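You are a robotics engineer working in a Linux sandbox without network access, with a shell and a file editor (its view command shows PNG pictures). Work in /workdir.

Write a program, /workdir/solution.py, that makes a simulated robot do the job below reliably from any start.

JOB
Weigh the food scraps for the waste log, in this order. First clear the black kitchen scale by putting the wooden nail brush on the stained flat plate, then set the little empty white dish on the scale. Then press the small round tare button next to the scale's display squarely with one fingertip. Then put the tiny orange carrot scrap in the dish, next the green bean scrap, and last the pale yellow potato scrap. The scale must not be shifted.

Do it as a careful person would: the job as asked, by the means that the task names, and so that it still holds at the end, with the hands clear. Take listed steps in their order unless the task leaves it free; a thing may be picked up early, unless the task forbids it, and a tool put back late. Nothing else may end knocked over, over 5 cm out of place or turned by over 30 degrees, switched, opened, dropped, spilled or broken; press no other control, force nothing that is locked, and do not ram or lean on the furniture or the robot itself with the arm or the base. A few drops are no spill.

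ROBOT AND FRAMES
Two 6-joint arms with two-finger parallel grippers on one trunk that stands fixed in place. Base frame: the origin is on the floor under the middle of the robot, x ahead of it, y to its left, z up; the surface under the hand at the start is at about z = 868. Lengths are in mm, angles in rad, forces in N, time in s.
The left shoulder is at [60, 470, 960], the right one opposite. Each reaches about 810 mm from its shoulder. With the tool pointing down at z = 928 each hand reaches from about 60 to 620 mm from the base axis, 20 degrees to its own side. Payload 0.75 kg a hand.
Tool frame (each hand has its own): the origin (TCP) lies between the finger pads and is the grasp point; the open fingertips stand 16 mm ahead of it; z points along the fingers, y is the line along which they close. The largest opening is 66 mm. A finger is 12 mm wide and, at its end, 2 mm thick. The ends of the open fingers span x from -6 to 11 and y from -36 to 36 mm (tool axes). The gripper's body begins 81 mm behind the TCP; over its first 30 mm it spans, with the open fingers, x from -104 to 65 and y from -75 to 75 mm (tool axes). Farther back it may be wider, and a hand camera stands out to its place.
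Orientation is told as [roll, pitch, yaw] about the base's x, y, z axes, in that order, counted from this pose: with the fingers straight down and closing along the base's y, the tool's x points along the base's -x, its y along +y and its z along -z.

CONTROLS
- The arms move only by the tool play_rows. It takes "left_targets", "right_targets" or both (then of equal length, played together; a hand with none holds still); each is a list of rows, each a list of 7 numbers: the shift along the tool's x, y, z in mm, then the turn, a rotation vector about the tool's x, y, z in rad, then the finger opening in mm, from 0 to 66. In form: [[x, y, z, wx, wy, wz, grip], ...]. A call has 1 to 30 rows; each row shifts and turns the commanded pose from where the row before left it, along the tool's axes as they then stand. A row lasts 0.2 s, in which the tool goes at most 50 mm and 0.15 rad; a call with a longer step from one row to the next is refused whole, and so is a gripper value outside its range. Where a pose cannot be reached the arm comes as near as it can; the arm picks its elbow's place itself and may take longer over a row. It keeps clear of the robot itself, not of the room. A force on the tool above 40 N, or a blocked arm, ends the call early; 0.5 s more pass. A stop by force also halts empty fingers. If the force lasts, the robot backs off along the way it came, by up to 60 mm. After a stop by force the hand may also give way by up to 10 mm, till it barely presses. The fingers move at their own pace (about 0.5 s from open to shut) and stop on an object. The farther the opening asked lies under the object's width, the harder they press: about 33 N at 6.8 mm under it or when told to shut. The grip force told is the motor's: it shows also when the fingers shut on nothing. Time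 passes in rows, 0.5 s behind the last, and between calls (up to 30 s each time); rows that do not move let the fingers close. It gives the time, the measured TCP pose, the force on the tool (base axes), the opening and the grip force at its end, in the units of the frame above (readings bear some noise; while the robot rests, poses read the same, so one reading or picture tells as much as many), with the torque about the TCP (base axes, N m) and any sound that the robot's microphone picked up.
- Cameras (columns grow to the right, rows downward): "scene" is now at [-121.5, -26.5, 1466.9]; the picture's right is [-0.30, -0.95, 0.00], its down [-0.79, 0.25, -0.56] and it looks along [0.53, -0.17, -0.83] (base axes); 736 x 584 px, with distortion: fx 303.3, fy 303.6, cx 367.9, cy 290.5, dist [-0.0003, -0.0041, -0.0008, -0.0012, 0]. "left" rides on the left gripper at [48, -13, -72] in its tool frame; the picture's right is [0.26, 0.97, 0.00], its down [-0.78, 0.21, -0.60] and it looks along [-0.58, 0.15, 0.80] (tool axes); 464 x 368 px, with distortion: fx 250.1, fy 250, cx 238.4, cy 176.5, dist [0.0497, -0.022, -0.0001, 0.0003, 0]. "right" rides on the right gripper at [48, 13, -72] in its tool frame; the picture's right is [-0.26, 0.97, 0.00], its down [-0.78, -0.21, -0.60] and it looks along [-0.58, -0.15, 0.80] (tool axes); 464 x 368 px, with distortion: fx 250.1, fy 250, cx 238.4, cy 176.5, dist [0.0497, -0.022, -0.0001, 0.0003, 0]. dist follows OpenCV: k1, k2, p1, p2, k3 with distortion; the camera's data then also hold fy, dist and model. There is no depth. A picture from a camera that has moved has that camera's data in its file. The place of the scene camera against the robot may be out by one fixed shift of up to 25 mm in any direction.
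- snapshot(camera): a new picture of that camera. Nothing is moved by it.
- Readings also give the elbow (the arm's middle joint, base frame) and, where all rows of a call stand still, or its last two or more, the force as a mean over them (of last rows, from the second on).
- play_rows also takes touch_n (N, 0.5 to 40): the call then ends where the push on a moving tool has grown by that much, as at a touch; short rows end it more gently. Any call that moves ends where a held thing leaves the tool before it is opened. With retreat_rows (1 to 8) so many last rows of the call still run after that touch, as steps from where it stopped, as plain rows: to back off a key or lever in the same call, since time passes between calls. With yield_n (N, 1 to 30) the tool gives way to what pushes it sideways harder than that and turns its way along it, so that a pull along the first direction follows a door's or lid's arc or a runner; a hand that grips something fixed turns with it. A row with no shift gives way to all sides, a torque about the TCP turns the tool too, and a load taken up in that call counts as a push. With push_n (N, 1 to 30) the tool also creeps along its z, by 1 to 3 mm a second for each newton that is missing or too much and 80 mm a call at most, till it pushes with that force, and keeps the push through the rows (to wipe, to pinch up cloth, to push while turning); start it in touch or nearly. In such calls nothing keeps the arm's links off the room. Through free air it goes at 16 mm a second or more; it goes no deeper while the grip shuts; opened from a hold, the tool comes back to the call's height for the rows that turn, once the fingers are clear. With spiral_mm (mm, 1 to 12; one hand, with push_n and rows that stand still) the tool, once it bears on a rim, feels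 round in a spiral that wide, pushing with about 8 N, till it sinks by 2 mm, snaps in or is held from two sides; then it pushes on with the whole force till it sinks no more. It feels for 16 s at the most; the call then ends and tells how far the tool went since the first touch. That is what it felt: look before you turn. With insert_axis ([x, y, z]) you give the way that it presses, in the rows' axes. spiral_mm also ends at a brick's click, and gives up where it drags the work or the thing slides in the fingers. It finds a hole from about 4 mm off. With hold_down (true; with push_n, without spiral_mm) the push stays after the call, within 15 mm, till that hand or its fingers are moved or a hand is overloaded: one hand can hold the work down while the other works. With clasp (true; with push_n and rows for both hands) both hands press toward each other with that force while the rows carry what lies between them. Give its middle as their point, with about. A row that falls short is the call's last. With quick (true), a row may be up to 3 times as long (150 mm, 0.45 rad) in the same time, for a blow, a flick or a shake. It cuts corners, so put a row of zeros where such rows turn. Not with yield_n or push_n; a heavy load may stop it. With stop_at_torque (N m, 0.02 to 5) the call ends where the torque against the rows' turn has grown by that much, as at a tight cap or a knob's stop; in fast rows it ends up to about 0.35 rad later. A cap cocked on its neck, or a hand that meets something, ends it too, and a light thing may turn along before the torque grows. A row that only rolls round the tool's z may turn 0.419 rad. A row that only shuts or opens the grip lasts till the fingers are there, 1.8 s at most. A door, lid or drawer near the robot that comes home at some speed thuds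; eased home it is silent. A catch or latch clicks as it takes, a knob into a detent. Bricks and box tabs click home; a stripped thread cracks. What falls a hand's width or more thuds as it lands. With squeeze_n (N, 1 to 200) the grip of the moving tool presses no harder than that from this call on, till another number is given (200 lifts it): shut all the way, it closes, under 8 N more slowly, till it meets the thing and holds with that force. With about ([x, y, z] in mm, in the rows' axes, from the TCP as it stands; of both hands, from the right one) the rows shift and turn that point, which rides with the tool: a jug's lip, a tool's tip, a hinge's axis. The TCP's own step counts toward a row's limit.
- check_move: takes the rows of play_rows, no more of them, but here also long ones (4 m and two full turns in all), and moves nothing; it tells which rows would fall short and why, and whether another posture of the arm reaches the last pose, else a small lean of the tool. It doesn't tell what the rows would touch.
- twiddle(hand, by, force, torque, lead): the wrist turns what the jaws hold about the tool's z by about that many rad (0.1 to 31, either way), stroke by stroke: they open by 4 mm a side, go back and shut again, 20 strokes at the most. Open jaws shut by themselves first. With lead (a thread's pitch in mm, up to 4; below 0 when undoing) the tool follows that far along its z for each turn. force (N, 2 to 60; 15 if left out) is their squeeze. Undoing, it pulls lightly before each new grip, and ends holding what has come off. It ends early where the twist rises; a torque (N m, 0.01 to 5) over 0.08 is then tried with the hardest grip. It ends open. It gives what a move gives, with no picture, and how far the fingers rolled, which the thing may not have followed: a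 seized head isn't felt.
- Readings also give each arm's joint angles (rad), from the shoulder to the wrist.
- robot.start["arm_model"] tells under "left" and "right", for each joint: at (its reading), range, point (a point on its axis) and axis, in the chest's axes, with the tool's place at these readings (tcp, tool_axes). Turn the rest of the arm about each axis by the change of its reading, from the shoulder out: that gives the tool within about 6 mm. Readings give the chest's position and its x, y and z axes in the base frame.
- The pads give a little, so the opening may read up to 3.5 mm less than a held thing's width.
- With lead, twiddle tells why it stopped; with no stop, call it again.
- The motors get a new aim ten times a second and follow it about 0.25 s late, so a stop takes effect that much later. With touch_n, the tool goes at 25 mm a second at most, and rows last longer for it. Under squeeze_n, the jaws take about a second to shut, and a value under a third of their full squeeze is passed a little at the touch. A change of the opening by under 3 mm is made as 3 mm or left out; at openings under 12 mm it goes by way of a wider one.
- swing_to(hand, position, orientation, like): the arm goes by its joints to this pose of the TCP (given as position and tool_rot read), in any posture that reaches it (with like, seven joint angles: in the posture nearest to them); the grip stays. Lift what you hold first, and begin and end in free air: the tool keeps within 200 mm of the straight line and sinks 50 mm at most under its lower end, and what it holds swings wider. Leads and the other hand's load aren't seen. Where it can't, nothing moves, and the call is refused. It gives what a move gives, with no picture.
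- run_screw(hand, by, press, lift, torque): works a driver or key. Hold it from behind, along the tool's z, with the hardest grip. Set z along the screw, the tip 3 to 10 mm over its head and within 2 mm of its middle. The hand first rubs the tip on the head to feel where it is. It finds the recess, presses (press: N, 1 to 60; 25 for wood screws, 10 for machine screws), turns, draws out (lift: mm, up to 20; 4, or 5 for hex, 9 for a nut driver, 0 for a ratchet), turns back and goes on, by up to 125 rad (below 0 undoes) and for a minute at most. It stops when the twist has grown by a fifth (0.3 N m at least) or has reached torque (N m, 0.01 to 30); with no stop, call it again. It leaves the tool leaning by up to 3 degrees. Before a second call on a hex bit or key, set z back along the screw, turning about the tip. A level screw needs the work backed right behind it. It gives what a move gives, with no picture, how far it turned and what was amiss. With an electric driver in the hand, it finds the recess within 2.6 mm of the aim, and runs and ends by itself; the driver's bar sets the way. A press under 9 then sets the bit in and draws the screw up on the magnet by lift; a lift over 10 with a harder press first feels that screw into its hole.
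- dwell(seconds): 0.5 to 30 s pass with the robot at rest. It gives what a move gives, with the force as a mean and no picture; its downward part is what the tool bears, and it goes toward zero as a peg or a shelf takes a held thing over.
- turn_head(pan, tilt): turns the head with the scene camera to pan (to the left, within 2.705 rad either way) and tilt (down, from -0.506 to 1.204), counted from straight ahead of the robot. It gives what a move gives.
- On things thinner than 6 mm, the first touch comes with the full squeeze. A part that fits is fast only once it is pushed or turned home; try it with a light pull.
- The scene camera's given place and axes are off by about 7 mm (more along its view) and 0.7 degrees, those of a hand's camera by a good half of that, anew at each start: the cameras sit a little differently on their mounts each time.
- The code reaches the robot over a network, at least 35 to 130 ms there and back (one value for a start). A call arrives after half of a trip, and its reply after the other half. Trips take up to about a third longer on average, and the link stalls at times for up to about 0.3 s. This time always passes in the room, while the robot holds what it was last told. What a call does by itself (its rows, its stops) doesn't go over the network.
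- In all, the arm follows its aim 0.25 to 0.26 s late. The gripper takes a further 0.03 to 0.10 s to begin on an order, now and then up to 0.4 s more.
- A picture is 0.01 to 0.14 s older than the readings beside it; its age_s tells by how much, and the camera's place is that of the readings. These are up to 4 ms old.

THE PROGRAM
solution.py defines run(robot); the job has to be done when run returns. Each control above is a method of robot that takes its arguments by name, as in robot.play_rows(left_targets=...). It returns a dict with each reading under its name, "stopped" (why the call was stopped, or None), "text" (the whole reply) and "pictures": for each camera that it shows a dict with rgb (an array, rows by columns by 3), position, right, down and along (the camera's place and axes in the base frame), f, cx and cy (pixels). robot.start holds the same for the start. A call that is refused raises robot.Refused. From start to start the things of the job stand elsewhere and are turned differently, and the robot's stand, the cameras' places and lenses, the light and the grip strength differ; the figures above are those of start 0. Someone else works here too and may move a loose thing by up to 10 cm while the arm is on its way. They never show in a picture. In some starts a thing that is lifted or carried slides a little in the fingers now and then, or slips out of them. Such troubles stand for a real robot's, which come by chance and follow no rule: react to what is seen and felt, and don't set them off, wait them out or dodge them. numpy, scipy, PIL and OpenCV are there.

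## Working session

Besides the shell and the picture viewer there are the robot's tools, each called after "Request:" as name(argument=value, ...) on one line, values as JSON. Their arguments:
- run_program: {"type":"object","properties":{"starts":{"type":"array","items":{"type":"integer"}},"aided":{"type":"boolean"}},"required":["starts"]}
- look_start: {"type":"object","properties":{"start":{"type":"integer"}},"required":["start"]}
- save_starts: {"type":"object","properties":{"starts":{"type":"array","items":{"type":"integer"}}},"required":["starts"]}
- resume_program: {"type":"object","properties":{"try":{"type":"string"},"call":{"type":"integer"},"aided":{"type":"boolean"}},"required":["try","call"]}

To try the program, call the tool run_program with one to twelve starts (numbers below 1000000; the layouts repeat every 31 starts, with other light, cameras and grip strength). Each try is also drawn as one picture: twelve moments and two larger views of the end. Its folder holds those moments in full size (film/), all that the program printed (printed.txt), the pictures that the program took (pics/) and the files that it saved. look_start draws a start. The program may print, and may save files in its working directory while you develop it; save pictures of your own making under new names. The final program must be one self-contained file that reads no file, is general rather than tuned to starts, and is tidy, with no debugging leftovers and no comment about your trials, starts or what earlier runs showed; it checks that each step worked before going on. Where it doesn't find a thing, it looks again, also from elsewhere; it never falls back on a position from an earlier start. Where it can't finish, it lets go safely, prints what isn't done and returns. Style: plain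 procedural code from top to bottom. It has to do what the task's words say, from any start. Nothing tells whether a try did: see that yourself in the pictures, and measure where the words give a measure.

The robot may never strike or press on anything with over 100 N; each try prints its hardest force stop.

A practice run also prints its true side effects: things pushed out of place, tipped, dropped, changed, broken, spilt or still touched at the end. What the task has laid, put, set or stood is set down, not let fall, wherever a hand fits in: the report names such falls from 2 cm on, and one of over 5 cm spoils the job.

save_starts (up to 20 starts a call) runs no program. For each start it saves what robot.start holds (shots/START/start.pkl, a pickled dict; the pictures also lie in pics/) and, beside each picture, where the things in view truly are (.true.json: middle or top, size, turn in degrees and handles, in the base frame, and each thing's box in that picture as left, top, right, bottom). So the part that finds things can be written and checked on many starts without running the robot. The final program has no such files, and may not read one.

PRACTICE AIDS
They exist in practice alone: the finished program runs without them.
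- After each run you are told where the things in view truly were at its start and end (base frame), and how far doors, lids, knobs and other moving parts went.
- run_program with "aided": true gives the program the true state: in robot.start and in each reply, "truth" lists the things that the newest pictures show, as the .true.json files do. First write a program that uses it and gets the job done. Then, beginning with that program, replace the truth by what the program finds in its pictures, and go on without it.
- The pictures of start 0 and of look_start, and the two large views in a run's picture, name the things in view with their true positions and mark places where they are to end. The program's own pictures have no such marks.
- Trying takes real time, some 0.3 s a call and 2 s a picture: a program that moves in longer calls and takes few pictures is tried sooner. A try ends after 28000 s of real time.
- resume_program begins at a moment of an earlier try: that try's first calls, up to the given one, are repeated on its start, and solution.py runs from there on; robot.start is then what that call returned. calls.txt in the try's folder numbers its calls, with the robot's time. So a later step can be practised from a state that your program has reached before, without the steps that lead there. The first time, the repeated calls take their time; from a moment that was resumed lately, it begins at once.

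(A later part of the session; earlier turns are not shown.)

```bash
cd /workdir && ls && wc -l src/*.py && cat src/a_head.py src/b_vision.py
```

```text
build.py
dump.py
dump2.py
fing.py
geo.py
kin.py
lag.py
lib0.py
mont.py
mounts.pkl
pics
pnp.py
runs
shots
show.py
solution.py
src
start0
t_scene.py
tv.py
v
wfit.py
  104 src/a_head.py
  307 src/b_vision.py
  234 src/c_arms.py
  377 src/d_job.py
   13 src/e_rest.py
   40 src/z_debug.py
 1075 total
"""Weigh the food scraps: brush to the plate, dish on the scale, tare, then carrot, bean and potato.

The scene camera gives a map of the counter. Each hand camera is calibrated against its own fingers,
finds the arm's true lean and offset from the outlines of the scale and the dish, and guides every
grasp and the key press. Heights are confirmed by touch. Lengths are in mm, angles in rad.
"""
from types import SimpleNamespace

import cv2
import numpy as np
from scipy.optimize import least_squares
from scipy.spatial.transform import Rotation

# The things of the job. Places on the scale count from its middle, x away from its display.
COUNTER_Z = 868.0
WORK_MIDDLE, WORK_SPAN = np.array([450.0, -20.0]), np.array([290.0, 600.0])
SCALE_LENGTH, SCALE_WIDTH, SCALE_TOP = 220.0, 170.0, COUNTER_Z + 18
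PAN_PLACE = np.array([18.0, 0.0])
DISPLAY_PLACE, DISPLAY_SIZE = np.array([-86.0, 0.0]), np.array([24.0, 60.0])
BUTTON_PLACE, BUTTON_RADIUS, BUTTON_TOP = np.array([-86.0, -55.0]), 8.5, SCALE_TOP + 3
DISH_RADIUS, DISH_HEIGHT, DISH_FLOOR = 65.0, 29.0, 8.0
PLATE_RADIUS, PLATE_HEIGHT, PLATE_FLOOR = 100.0, 19.0, 9.0
BRUSH_LENGTH, BRUSH_WIDTH, BRUSH_HEIGHT, BRUSH_WOOD = 95.0, 36.0, 34.0, 18.0
TIMER_RADIUS, TIMER_HEIGHT = 33.0, 58.0
SCRAP_MIDDLE = 3.0
SCRAP_HUES = {"carrot": (5, 34), "bean": (62, 130), "potato": (34, 62)}

# The hand, in tool axes: the middle of the fingertips' edge, and the open jaws.
TIP = np.array([3.5, 0.0, 16.0])
OPEN = 66.0
DOWN = np.diag([-1.0, 1.0, -1.0])
UP = np.array([0.0, 0.0, 1.0])


class Trouble(Exception):
    """A step cannot be finished."""


# ---------------------------------------------------------------- geometry

def turn(vector):
    return Rotation.from_rotvec(vector).as_matrix()


def turn_vector(matrix):
    return Rotation.from_matrix(matrix).as_rotvec()


def heading(angle):
    return np.array([np.cos(angle), np.sin(angle)])


def bearing(vector):
    return np.arctan2(vector[1], vector[0])


def wrap(angle, period=2 * np.pi):
    return (angle + period / 2) % period - period / 2


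def spin(points, angle):
    """Points of the plane, turned about the origin."""
    return np.asarray(points) @ np.array([heading(angle), heading(angle + np.pi / 2)])


def at_height(points, z):
    points = np.asarray(points, float)[..., :2]
    return np.concatenate([points, np.full(points.shape[:-1] + (1,), z)], axis=-1)


def distance(a, b):
    """Distance as seen from above."""
    return np.linalg.norm(np.asarray(a)[..., :2] - np.asarray(b)[..., :2], axis=-1)


def circle_outline(radius, count=90):
    normals = heading(np.linspace(0, 2 * np.pi, count, endpoint=False)).T
    return radius * normals, normals


def box_outline(length, width, corner, spacing):
    """Points and outward normals of a rectangle with round corners."""
    points, normals = [], []
    for side, (depth, span) in enumerate([(length, width), (width, length)] * 2):
        half = span / 2 - corner
        along = np.linspace(-half, half, int(2 * half / spacing) + 1)
        arc = heading(np.linspace(0, np.pi / 2, 7)[1:-1]).T
        edge = np.vstack([np.c_[np.full(len(along), depth / 2), along],
                          [depth / 2 - corner, half] + corner * arc])
        points.append(spin(edge, side * np.pi / 2))
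        normals.append(spin(np.vstack([np.tile([1.0, 0.0], (len(along), 1)), arc]), side * np.pi / 2))
    return np.vstack(points), np.vstack(normals)


def make_shape(outline, height, outside):
    """An outline at a height over its foot; outside is +1 if it is brighter around it, else -1."""
    return SimpleNamespace(points=outline[0], normals=outline[1], height=height, outside=outside)


SCALE = make_shape(box_outline(SCALE_LENGTH, SCALE_WIDTH, 20, 6), SCALE_TOP - COUNTER_Z, 1)
DISH = make_shape(circle_outline(DISH_RADIUS), DISH_HEIGHT, -1)
PLATE = make_shape(circle_outline(PLATE_RADIUS), PLATE_HEIGHT, -1)


# ---------------------------------------------------------------- pictures

def camera_pose(picture):
    axes = np.c_[picture["right"], picture["down"], picture["along"]]
    return np.array(picture["position"], float), Rotation.from_matrix(axes).as_matrix()


def make_view(picture, position, axes, pivot=None):
    """A picture with its camera's pose; a correction of its lean turns it about the pivot."""
    rgb = picture["rgb"].astype(np.float32)
    free = np.zeros(rgb.shape[:2], np.float32)
    free[3:-3, 3:-3] = 1
    return SimpleNamespace(
        rgb=rgb, gray=cv2.GaussianBlur(rgb.mean(axis=2), (0, 0), 0.7), free=free,
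        position=position, axes=axes, pivot=position if pivot is None else pivot,
        focal=np.array([picture["f"], picture.get("fy", picture["f"])], float),
        centre=np.array([picture["cx"], picture["cy"]], float),
        dist=np.array(picture.get("dist", np.zeros(5)), float))


def corrected(view, lean, shift):
    """The same view with its camera turned about the pivot and shifted."""
    rotation = turn(lean)
    return SimpleNamespace(**{**vars(view), "axes": rotation @ view.axes, "pivot": view.pivot + shift,
                              "position": view.pivot + rotation @ (view.position - view.pivot) + shift})


def project(view, points):
    local = (np.asarray(points, float) - view.position) @ view.axes
    flat = local[..., :2] / np.maximum(local[..., 2:], 1e-3)
    x, y = np.clip(flat[..., 0], -1.3, 1.3), np.clip(flat[..., 1], -1.1, 1.1)
    k1, k2, p1, p2, k3 = view.dist
    r2 = x * x + y * y
    bent = flat * (1 + r2 * (k1 + r2 * (k2 + r2 * k3)))[..., None] + np.stack(
        [2 * p1 * x * y + p2 * (r2 + 2 * x * x), p1 * (r2 + 2 * y * y) + 2 * p2 * x * y], axis=-1)
    return np.clip(view.centre + view.focal * bent, -5000, 5000)


def sight_lines(view, pixels):
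    flat = (np.asarray(pixels, float) - view.centre) / view.focal
    flat = cv2.undistortPoints(flat.reshape(-1, 1, 2), np.eye(3), view.dist).reshape(flat.shape)
    return at_height(flat, 1.0) @ view.axes.T


def on_plane(view, pixels, z):
    """Where the pixels' lines of sight meet a level plane."""
    lines = sight_lines(view, pixels)
    return view.position[:2] + lines[..., :2] * (z - view.position[2]) / np.minimum(lines[..., 2:], -0.05)


def sample(image, pixels, border=cv2.BORDER_REPLICATE):
    pixels = np.asarray(pixels, np.float32)
    grid = pixels.reshape(-1, 1, 2) if pixels.ndim < 3 else pixels
    values = cv2.remap(image, grid, None, cv2.INTER_LINEAR, borderMode=border)
    return values.reshape(pixels.shape[:-1] + image.shape[2:])


def in_sight(view, pixels):
    return sample(view.free, pixels, cv2.BORDER_CONSTANT) > 0.99


def plane_grid(middle, span, step, yaw=0.0):
    xs, ys = (np.arange(-int(half / step), int(half / step) + 1) * step for half in span)
    return np.asarray(middle)[:2] + spin(np.stack(np.meshgrid(xs, ys, indexing="ij"), axis=-1), yaw)


def find_edges(view, points, tangents, reach, sign):
    """Seeks the strongest step in brightness across each point of a line in space.

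    Returns the steps' pixels, the line's normals in the picture, and which steps are distinct.
    """
    pixels = project(view, points)
    along = project(view, points + 0.1 * tangents) - pixels
    along /= np.linalg.norm(along, axis=1, keepdims=True) + 1e-9
    normals = np.c_[-along[:, 1], along[:, 0]]
    offsets = np.arange(-reach - 1, reach + 1.1, 0.5)
    profile = sample(view.gray, pixels[:, None] + offsets[:, None] * normals[:, None])
    steps = sign * (profile[:, 4:] - profile[:, :-4])
    best = np.clip(steps.argmax(axis=1), 1, steps.shape[1] - 2)
    before, peak, after = (steps[np.arange(len(best)), best + k] for k in (-1, 0, 1))
    fine = np.clip((before - after) / np.minimum(before - 2 * peak + after, -1e-6), -1, 1)
    found = pixels + normals * (offsets[best + 2] + 0.25 * fine)[:, None]
    distinct = (peak > 3) & (peak >= np.maximum(before, after))
    return found, normals, distinct & in_sight(view, pixels) & in_sight(view, found)


# ---------------------------------------------------------------- the fingers in a hand's picture

def finger_edges(opening):
    """Points and tangents of the straight edges that outline the two fingertips, in tool axes."""
    points, tangents = [], []
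    corners = np.array([[14.7, 15.3, -15], [8.3, 2.25, 16], [8.3, 0, 16], [-1.4, 0, 16], [-17.7, 4.5, -30]])
    for side in (-1, 1):
        finger = (corners + [0, opening / 2, 0]) * [1, side, 1]
        for first, count in ((0, 14), (2, 8), (3, 14)):
            edge = finger[first + 1] - finger[first]
            points.append(finger[first] + np.linspace(0.12, 0.88, count)[:, None] * edge)
            tangents.append(np.tile(side * edge / np.linalg.norm(edge), (count, 1)))
    return np.vstack(points), np.vstack(tangents)


def fit_mount(view, opening):
    """Corrects a hand camera's pose in tool axes till the fingers fit; also tells how well they do."""
    points, tangents = finger_edges(opening)
    pixels = project(view, points)
    normals = find_edges(view, points, tangents, 2, 1)[1]
    shifts = plane_grid([0, 0], [40, 40], 1).reshape(-1, 1, 2)
    contrast = (sample(view.gray, pixels + shifts + 4 * normals)
                - sample(view.gray, pixels + shifts - 4 * normals))
    shift = shifts[np.clip(contrast, -40, 40).sum(axis=1).argmax(), 0]
    depth = (TIP - view.position) @ view.axes[:, 2]
    guess = np.r_[0, 0, 0, -view.axes[:, :2] @ (shift * depth / view.focal)]
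    for reach in (10, 7, 5, 3, 2):
        found, normals, ok = find_edges(corrected(view, guess[:3], guess[3:]), points, tangents, reach, 1)

        def misses(v):
            return ((project(corrected(view, v[:3], v[3:]), points) - found) * normals).sum(axis=1)

        guess = least_squares(lambda v: np.r_[misses(v)[ok], v[:3] / 0.02, v[3:] / 15], guess, loss="cauchy",
                              f_scale=max(0.6, reach / 4), x_scale=[0.01] * 3 + [1] * 3, max_nfev=20).x
    fitting = ok & (np.abs(misses(guess)) < 0.6)
    return corrected(view, guess[:3], guess[3:]), fitting.reshape(2, -1).mean(axis=1).min()


def hide_fingers(view, mount, opening):
    """Marks the part of a hand's picture that the fingers cover."""
    blade = [[8.3, 0, 16], [-1.4, 0, 16], [8.3, 2.3, 16], [-26, 7, -55], [20, 26, -42], [20, 5, -55], [-5, 35, -55]]
    knuckle = [[19, 3, -27], [27, 4, -36], [19, 21, -27], [27, 25, -36], [27, 28, -50], [20, 5, -55]]
    camera = SimpleNamespace(**{**vars(view), "position": mount[0], "axes": mount[1]})
    covered = np.zeros(view.free.shape, np.uint8)
    for side in (-1, 1):
        for part in (blade, knuckle):
            pixels = project(camera, (np.array(part) + [0, opening / 2, 0]) * [1, side, 1])
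            cv2.fillConvexPoly(covered, cv2.convexHull(np.round(pixels).astype(np.int32)), 1)
    view.free[cv2.dilate(covered, np.ones((7, 7), np.uint8)) > 0] = 0


# ---------------------------------------------------------------- outlines: scale, dish and plate

def outline_candidates(view, shape, foot, middle, span, yaws, count):
    """The likeliest places and yaws of an outline, from the edge directions in a view from above."""
    step = 2.0
    size = int(np.linalg.norm(shape.points, axis=1).max() / step) + 5
    grid = plane_grid(middle, np.broadcast_to(span, 2) + size * step, step)
    pixels = project(view, at_height(grid, foot + shape.height))
    top = cv2.GaussianBlur(sample(view.gray, pixels), (0, 0), 0.7)
    gx, gy = np.gradient(top)
    weight = cv2.erode(in_sight(view, pixels).astype(np.float32), np.ones((3, 3))) / (gx * gx + gy * gy + 6)
    field = np.dstack([(gx * gx - gy * gy) * weight, 2 * gx * gy * weight]).astype(np.float32)
    scores = []
    for yaw in yaws:
        cells = np.round(spin(shape.points, yaw) / step).astype(int) + size
        kernel = np.zeros((2 * size + 1, 2 * size + 1, 2), np.float32)
        kernel[cells[:, 0], cells[:, 1]] = heading(2 * (bearing(shape.normals.T) + yaw)).T
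        scores.append(cv2.matchTemplate(field, cv2.GaussianBlur(kernel, (0, 0), 1.2), cv2.TM_CCORR))
    best, which = np.max(scores, axis=0), np.argmax(scores, axis=0)
    candidates = []
    for _ in range(count):
        i, j = np.unravel_index(best.argmax(), best.shape)
        candidates.append((grid[i + size, j + size], yaws[which[i, j]]))
        best[max(i - 4, 0):i + 5, max(j - 4, 0):j + 5] = -np.inf
    return candidates


def fit_outline(view, shape, foot, place, yaw, lean_doubt, height_doubt, reaches):
    """Fits an outline's place and yaw together with the camera's lean and height."""
    count = len(shape.points)
    guess = np.zeros(6)

    def posed(v):
        return (corrected(view, [v[3], v[4], 0], v[5] * UP),
                at_height(place + v[:2] + spin(shape.points, yaw + v[2]), foot + shape.height))

    def misses(v):
        return ((project(*posed(v)) - found) * normals).sum(axis=1)

    for reach in reaches:
        tangents = at_height(spin(shape.normals, yaw + guess[2] + np.pi / 2), 0)
        found, normals, ok = find_edges(*posed(guess), tangents, reach, shape.outside)
        soft = max(0.5, reach / 4)

        def cost(v):
            off = misses(v)[ok] / soft
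            return np.r_[np.sign(off) * np.sqrt(np.log1p(off * off)), v / doubts]

        doubts = np.array([30, 30, 0.2, lean_doubt, lean_doubt, height_doubt])
        guess = least_squares(cost, guess, x_scale=doubts, max_nfev=15).x
    seen = in_sight(view, project(*posed(guess))).sum()
    fitting = (ok & (np.abs(misses(guess)) < 0.8)).sum()
    return SimpleNamespace(place=place + guess[:2], yaw=yaw + guess[2], foot=foot,
                           lean=np.array([guess[3], guess[4], 0]), rise=guess[5], view=posed(guess)[0],
                           share=fitting / count, quality=fitting / max(seen, 1))


def find_outline(view, shape, foot, middle, span, yaws=(0.0,), lean_doubt=0.003, height_doubt=2.0):
    """The best fit of an outline within span of the middle, or None."""
    reaches = (8, 6, 4, 3, 2) if lean_doubt > 0.005 else (3, 2, 2)
    fits = [fit_outline(view, shape, foot, place, yaw, lean_doubt, height_doubt, reaches)
            for place, yaw in outline_candidates(view, shape, foot, middle, span, yaws, 4)]
    best = max(fits, key=lambda fit: fit.share * fit.quality)
    return best if best.share > 0.3 and best.quality > 0.55 else None


# ---------------------------------------------------------------- colours: brush, timer and scraps

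def true_colours(view):
    """The picture without its colour cast, taking the counter and the crockery as grey."""
    rgb = cv2.GaussianBlur(view.rgb, (0, 0), 0.6)
    high, low = rgb.max(axis=2), rgb.min(axis=2)
    grey = (high > 70) & (high < 250) & (high - low < 0.27 * high) & (view.free > 0)
    if grey.sum() < 300:
        return rgb
    cast = np.median(rgb[grey] / rgb[grey].mean(axis=1, keepdims=True), axis=0)
    balanced = rgb / cast.astype(np.float32)
    glare = np.clip((low - 200) / 40, 0, 1)[..., None] * np.clip((high - 240) / 12, 0, 1)[..., None]
    return balanced + glare * (balanced.mean(axis=2, keepdims=True) - balanced)


def coloured_patches(view, hues, least_saturation):
    """Connected patches of a range of hues (in degrees), each as a mask with its window."""
    hue, saturation, value = cv2.split(cv2.cvtColor(true_colours(view), cv2.COLOR_RGB2HSV))
    mask = (((hue - hues[0]) % 360 < hues[1] - hues[0]) & (saturation > least_saturation)
            & (saturation * value > 16))
    count, labels, stats, _ = cv2.connectedComponentsWithStats(mask.astype(np.uint8))
    return [labels == k for k in range(1, count) if stats[k, cv2.CC_STAT_AREA] >= 60]


def patch_border(patch):
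    contours = cv2.findContours(patch.astype(np.uint8), cv2.RETR_EXTERNAL, cv2.CHAIN_APPROX_NONE)[0]
    return max(contours, key=len)[:, 0].astype(float)


def find_timer(view):
    """The place of the red timer that stands among the scraps, or None."""
    for patch in coloured_patches(view, (-20, 12), 0.5):
        border = on_plane(view, patch_border(patch), COUNTER_Z + TIMER_HEIGHT - 8)
        place, radius = cv2.minEnclosingCircle(border.astype(np.float32))
        if 24 < radius < 45 and (np.abs(place - WORK_MIDDLE) < WORK_SPAN).all():
            return np.array(place)
    return None


def find_brush(view, foot_at, middle, span):
    """Fits the brush's wooden back to the wood-coloured patches; foot_at gives what it would lie on."""
    outline = box_outline(BRUSH_LENGTH, BRUSH_WIDTH, 11, 40)[0]
    clear = SimpleNamespace(free=cv2.erode(view.free, np.ones((3, 3))))
    fits = []
    for patch in coloured_patches(view, (16, 50), 0.27):
        border = patch_border(patch)
        foot = foot_at(on_plane(view, border.mean(axis=0), SCALE_TOP + BRUSH_HEIGHT))
        top = foot + BRUSH_HEIGHT
        place, sides, angle = cv2.minAreaRect(on_plane(view, border, top - BRUSH_WOOD / 2).astype(np.float32))
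        border = border[in_sight(clear, border)]
        if (np.abs(np.array(place) - middle) > span).any() or not 55 < max(sides) < 140 or len(border) < 30:
            continue
        pixel = np.linalg.norm(at_height(place, top) - view.position) / view.focal[0]

        def misses(v):
            block = [at_height(v[:2] + spin(outline * scale, v[2]), z) for scale, z in
                     (([0.95, 0.86], top), (1, top - 4), (1, top - BRUSH_WOOD))]
            corners = project(view, np.vstack(block))
            hull = corners[cv2.convexHull(corners.astype(np.float32), returnPoints=False)[:, 0]]
            edges = np.roll(hull, -1, axis=0) - hull
            normals = np.c_[edges[:, 1], -edges[:, 0]] / (np.linalg.norm(edges, axis=1, keepdims=True) + 1e-9)
            return (border @ normals.T - (hull * normals).sum(axis=1)).max(axis=1) * pixel

        yaw = np.radians(angle) + (np.pi / 2 if sides[1] > sides[0] else 0)
        fit = least_squares(misses, [*place, yaw], loss="soft_l1", x_scale=[1, 1, 0.03], max_nfev=30)
        miss = np.mean(np.abs(fit.fun))
        if miss < 3.5:
            fits.append(SimpleNamespace(place=fit.x[:2], yaw=fit.x[2], foot=foot, miss=miss))
    return min(fits, key=lambda fit: fit.miss, default=None)


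def find_scraps(view, foot_at, middle, span):
    """All small oval spots of colour within span of the middle, each with the kind its hue suggests."""
    rgb = true_colours(view)
    tint = np.maximum(rgb[..., 0], rgb[..., 1]) - rgb[..., 2]
    tint = tint / (rgb.max(axis=2) + 25)
    count, labels, stats, centres = cv2.connectedComponentsWithStats((tint > 0.13).astype(np.uint8))
    scraps = []
    for label in range(1, count):
        if not 4 <= stats[label, cv2.CC_STAT_AREA] < 6000:
            continue
        foot = foot_at(on_plane(view, centres[label], COUNTER_Z + SCRAP_MIDDLE))
        z = foot + SCRAP_MIDDLE
        if (np.abs(on_plane(view, centres[label], z) - middle) > span).any():
            continue
        rows, columns = np.nonzero(labels == label)
        strength = np.percentile(tint[rows, columns], 85)
        core = tint[rows, columns] > 0.55 * strength
        pixels = np.c_[columns, rows][core].astype(float)
        if strength < 0.18 or len(pixels) < 4:
            continue
        spots = on_plane(view, pixels, z)
        spread, axes = np.linalg.eigh(np.cov(spots.T))
        width, length = 4 * np.sqrt(np.maximum(spread, 0))
        colour = np.average(rgb[rows, columns], axis=0, weights=tint[rows, columns] ** 2)
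        hue, _, value = cv2.cvtColor(colour.astype(np.float32)[None, None], cv2.COLOR_RGB2HSV)[0, 0]
        kinds = [kind for kind, (low, high) in SCRAP_HUES.items() if low <= hue < high]
        if kinds and 9 < length < 29 and 5 < width < 19 and value > 40:
            scraps.append(SimpleNamespace(kind=kinds[0], place=spots.mean(axis=0), yaw=bearing(axes[:, 1]),
                                          foot=foot, strength=strength, hue=hue, size=(length, width),
                                          pixel=pixels.mean(axis=0), whole=in_sight(view, pixels).all()))
    return sorted(scraps, key=lambda scrap: -scrap.strength)
```

```bash
cd /workdir && cat src/c_arms.py
```

```text
# ---------------------------------------------------------------- the arms

JOINTS = [0, 1, 3, 4, 5, 6]
# Friction leaves each joint this far behind its command, by the way that it last turned.
LAG_RISING = np.array([3.0, 12.0, 10.0, 2.0, 3.0, 4.0]) / 1000
LAG_FALLING = -np.array([3.0, 22.0, 10.0, 5.0, 5.0, 3.0]) / 1000
WRIST_BEHIND, WRIST_REACH = 200.0, 582.0
TRAVEL_Z = COUNTER_Z + 150


def tool_axes(yaw, slant=(0.0, 0.0)):
    """Fingers down, turned by yaw, then slanted so that they point along the level vector slant."""
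    return turn([slant[1], -slant[0], 0]) @ turn(yaw * UP) @ DOWN


def yaw_and_slant(axes):
    level = axes[:2, 2]
    size = np.linalg.norm(level)
    slant = level * np.arctan2(size, -axes[2, 2]) / max(size, 1e-9)
    return bearing(turn([-slant[1], slant[0], 0]) @ -axes[:, 0]), slant


def read_pose(reply, hand):
    return (np.array(reply[hand + "_position"], float),
            Rotation.from_euler("xyz", reply[hand + "_tool_rot"]).as_matrix() @ DOWN)


def make_arm(robot, hand):
    """An arm's state. Its pose and aim are as the motors read; lean and shift lead to the map."""
    model = robot.start["arm_model"][hand]
    chest = np.array(robot.start["chest position"], float)
    position, axes = read_pose(robot.start, hand)
    camera, camera_axes = camera_pose(robot.start["pictures"][hand])
    mount = (axes.T @ (camera - position), axes.T @ camera_axes)
    arm = SimpleNamespace(robot=robot, hand=hand, model=model, chest=chest, shoulder=chest + model["point"][1],
                          aim=(position, axes), opening=OPEN, told_mount=mount, mount=mount,
                          lean=np.zeros(3), shift=np.zeros(3))
    take_readings(arm, robot.start)
    return arm


def take_readings(arm, reply):
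    arm.pose = read_pose(reply, arm.hand)
    arm.joints = np.array(reply[arm.hand + "_joint angles"], float)[JOINTS]
    arm.width = reply[arm.hand + "_grip_width"]
    arm.push = reply[arm.hand + "_contact_force"][2]


def outward(arm, place):
    """The direction from the arm's shoulder to a place on the map."""
    return bearing(np.asarray(place)[:2] - arm.shift[:2] - arm.shoulder[:2])


def lean_at(arm, position):
    """The tool's lean against its reading; it turns with the arm about the shoulder."""
    return turn(turn(outward(arm, position) * UP) @ arm.lean)


def to_map(arm, position, axes):
    return position + arm.shift, lean_at(arm, position + arm.shift) @ axes


def to_readings(arm, position, axes):
    return position - arm.shift, lean_at(arm, position).T @ axes


def tool_pose(arm):
    return to_map(arm, *arm.pose)


def spare_reach(arm, position, axes):
    """How much farther the wrist could go from the shoulder at this pose; below 0 it is out of reach."""
    position, axes = to_readings(arm, position, axes)
    return WRIST_REACH - np.linalg.norm(position - WRIST_BEHIND * axes[:, 2] - arm.shoulder)


def within_reach(arm, position, axes):
    """The pose's position, drawn in toward the shoulder as far as the arm needs."""
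    position = np.array(position, float)
    for _ in range(80):
        if spare_reach(arm, position, axes) >= 0:
            break
        position[:2] -= 5 * heading(outward(arm, position))
    return position


def pose_of_joints(arm, joints):
    """The tool's pose at these joint angles, and its Jacobian."""
    rotation, offset, hinges = np.eye(3), arm.chest, []
    for index, angle in zip(JOINTS, joints):
        axis, point = np.array(arm.model["axis"][index]), np.array(arm.model["point"][index])
        hinges.append((rotation @ axis, rotation @ point + offset))
        step = turn(axis / np.linalg.norm(axis) * (angle - arm.model["at"][index]))
        rotation, offset = rotation @ step, offset + rotation @ (point - step @ point)
    position = rotation @ arm.model["tcp"] + offset
    jacobian = np.array([np.r_[np.cross(axis, position - point), axis] for axis, point in hinges]).T
    return position, rotation @ Rotation.from_matrix(np.transpose(arm.model["tool_axes"])).as_matrix(), jacobian


def joints_of_pose(arm, position, axes, joints):
    weights = np.array([1, 1, 1, 300, 300, 300])
    for _ in range(30):
        here, here_axes, jacobian = pose_of_joints(arm, joints)
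        miss = weights * np.r_[position - here, turn_vector(axes @ here_axes.T)]
        if np.abs(miss).max() < 0.02:
            break
        jacobian = weights[:, None] * jacobian
        step = np.linalg.solve(jacobian.T @ jacobian + 25 * np.eye(6), jacobian.T @ miss)
        joints = joints + step / max(1, np.abs(step).max() / 0.3)
    return joints


def pose_between(arm, start, end, share):
    """Blends two poses, keeping the wrist's roll on the side where it has room."""
    yaws, slants = zip(*(yaw_and_slant(axes) for _, axes in (start, end)))
    middles = [bearing(position - arm.shoulder) for position, _ in (start, end)]
    yaws = [middle + wrap(yaw - middle) for yaw, middle in zip(yaws, middles)]
    return (start[0] + share * (end[0] - start[0]),
            tool_axes(yaws[0] + share * (yaws[1] - yaws[0]), slants[0] + share * (slants[1] - slants[0])))


def play(arm, poses, **options):
    """Plays one row to each commanded pose; tells whether the arm got through without a stop."""
    for first in range(0, len(poses), 30):
        rows = []
        for position, axes in poses[first:first + 30]:
            shift, twist = arm.aim[1].T @ (position - arm.aim[0]), turn_vector(arm.aim[1].T @ axes)
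            rows.append([float(value) for value in (*shift, *twist, arm.opening)])
            arm.aim = (position, axes)
        reply = arm.robot.play_rows(**{arm.hand + "_targets": rows}, **options)
        take_readings(arm, reply)
        log('play', arm.hand, len(rows), arm.aim[0], arm.pose[0] - arm.aim[0], reply[arm.hand + '_contact_force'], arm.width, reply['stopped'] or '', level=0 if reply['stopped'] or 'short' in reply['text'] or 'sound' in reply['text'] or 'heard' in reply['text'] else 2, extra=reply['text'])  #DBG
        if reply["stopped"]:
            arm.aim = arm.pose
            return False
    return True


def command_for(arm, goal):
    """The commanded pose at which the joints, lagging behind it, come to rest at the goal."""
    now = joints_of_pose(arm, *arm.pose, arm.joints)
    lag = joints_of_pose(arm, *arm.aim, now) - now
    way = np.linalg.norm(goal[0] - arm.pose[0]) + 200 * np.linalg.norm(turn_vector(goal[1] @ arm.pose[1].T))
    if way > 25:
        shares = np.linspace(0, 1 - 20 / way, int(way / 80) + 2)
        for share in shares[1:]:
            now = joints_of_pose(arm, *pose_between(arm, arm.pose, goal, share), now)
        lag = np.zeros(6)
    joints = joints_of_pose(arm, *goal, now)
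    rising, falling = joints - now > 0.001, joints - now < -0.001
    lag = np.where(rising, np.maximum(lag, 0.85 * LAG_RISING), np.where(falling, np.minimum(lag, 0.85 * LAG_FALLING), lag))
    lag = np.clip(lag, 2 * LAG_FALLING - 0.005, 2 * LAG_RISING + 0.005)
    (rest, rest_axes, _), (ahead, ahead_axes, _) = pose_of_joints(arm, joints), pose_of_joints(arm, joints + lag)
    return goal[0] + ahead - rest, ahead_axes @ rest_axes.T @ goal[1]


def move(arm, position, axes=None, pace=40.0, within=None):
    """Eases the tool to a pose on the map, at most pace mm a row, and corrects it to within so many mm."""
    axes = tool_pose(arm)[1] if axes is None else axes
    goal = to_readings(arm, np.asarray(position, float), axes)
    for _ in range(5):
        start, end = arm.aim, command_for(arm, goal)
        sweep = sum(np.linalg.norm(turn_vector(pose_between(arm, start, end, share + 0.25)[1]
                                               @ pose_between(arm, start, end, share)[1].T))
                    for share in (0, 0.25, 0.5, 0.75))
        count = int(1.6 * max(np.linalg.norm(end[0] - start[0]) / pace, sweep / 0.12)) + 2
        shares = (1 - np.cos(np.linspace(0, np.pi, count + 1)[1:])) / 2
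        if not play(arm, [pose_between(arm, start, end, share) for share in shares] + [end]):
            return False
        if within is None or np.linalg.norm(arm.pose[0] - goal[0]) < within:
            break
    log('moved', arm.hand, position, 'err', arm.pose[0] - goal[0], np.degrees(turn_vector(arm.pose[1] @ goal[1].T)), 'tries', _ + 1, level=1)  #DBG
    return True


def rise(arm, z, pace=25.0):
    position, axes = tool_pose(arm)
    return position[2] > z - 3 or move(arm, within_reach(arm, at_height(position, z), axes), axes, pace)


def travel(arm, position, axes, within=None):
    """Takes the empty hand up, across and down to a pose."""
    if distance(tool_pose(arm)[0], position) > 40:
        rise(arm, TRAVEL_Z - 40, 40.0)
        if position[2] < TRAVEL_Z - 40:
            move(arm, within_reach(arm, at_height(position, TRAVEL_Z - 40), axes), axes)
    return move(arm, position, axes, within=within)


def park(arm):
    """Takes the hand out of the scene camera's way, beside its shoulder."""
    home = arm.shoulder + [200, 0.1 * arm.shoulder[1], 160] + arm.shift
    if np.linalg.norm(tool_pose(arm)[0] - home) > 30:
        rise(arm, TRAVEL_Z, 40.0)
        move(arm, home, tool_axes(0.0), 48.0)


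def set_jaws(arm, opening, squeeze=200.0):
    arm.opening = opening
    play(arm, [arm.aim] * 3, squeeze_n=squeeze)


def feel_down(arm, lowest, step=1.5):
    """Sinks in small steps till the tool stalls or the TCP is at lowest; tells whether it met something."""
    heights, pushes = [arm.pose[0][2]], [arm.push]
    while tool_pose(arm)[0][2] > lowest:
        if not play(arm, [(arm.aim[0] - step * UP, arm.aim[1])]):
            return True
        heights.append(arm.pose[0][2])
        pushes.append(arm.push)
        if len(heights) > 2 and heights[-3] - heights[-1] < 0.5 * step:
            log('touch', arm.hand, tool_pose(arm)[0], 'steps', -np.diff(heights), 'push', np.array(pushes))  #DBG
            return True
    log('no touch', arm.hand, tool_pose(arm)[0], 'steps', -np.diff(heights), 'push', np.array(pushes))  #DBG
    return False


def ease_off(arm, by=3.0):
    """Takes back the part of the command that presses on what the tool has met."""
    play(arm, [(arm.aim[0] + by * UP, arm.aim[1])])


def hand_view(arm, lean=None):
    """A new picture from the hand's camera, placed on the map."""
    picture = arm.robot.snapshot(camera=arm.hand)["pictures"][arm.hand]
    camera, camera_axes = camera_pose(picture)
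    axes = camera_axes @ arm.told_mount[1].T
    position, axes = to_map(arm, camera - axes @ arm.told_mount[0], axes)
    view = make_view(picture, position + axes @ arm.mount[0], axes @ arm.mount[1], position)
    hide_fingers(view, arm.mount, arm.width)
    keep(view, arm.hand)  #DBG
    return view
```

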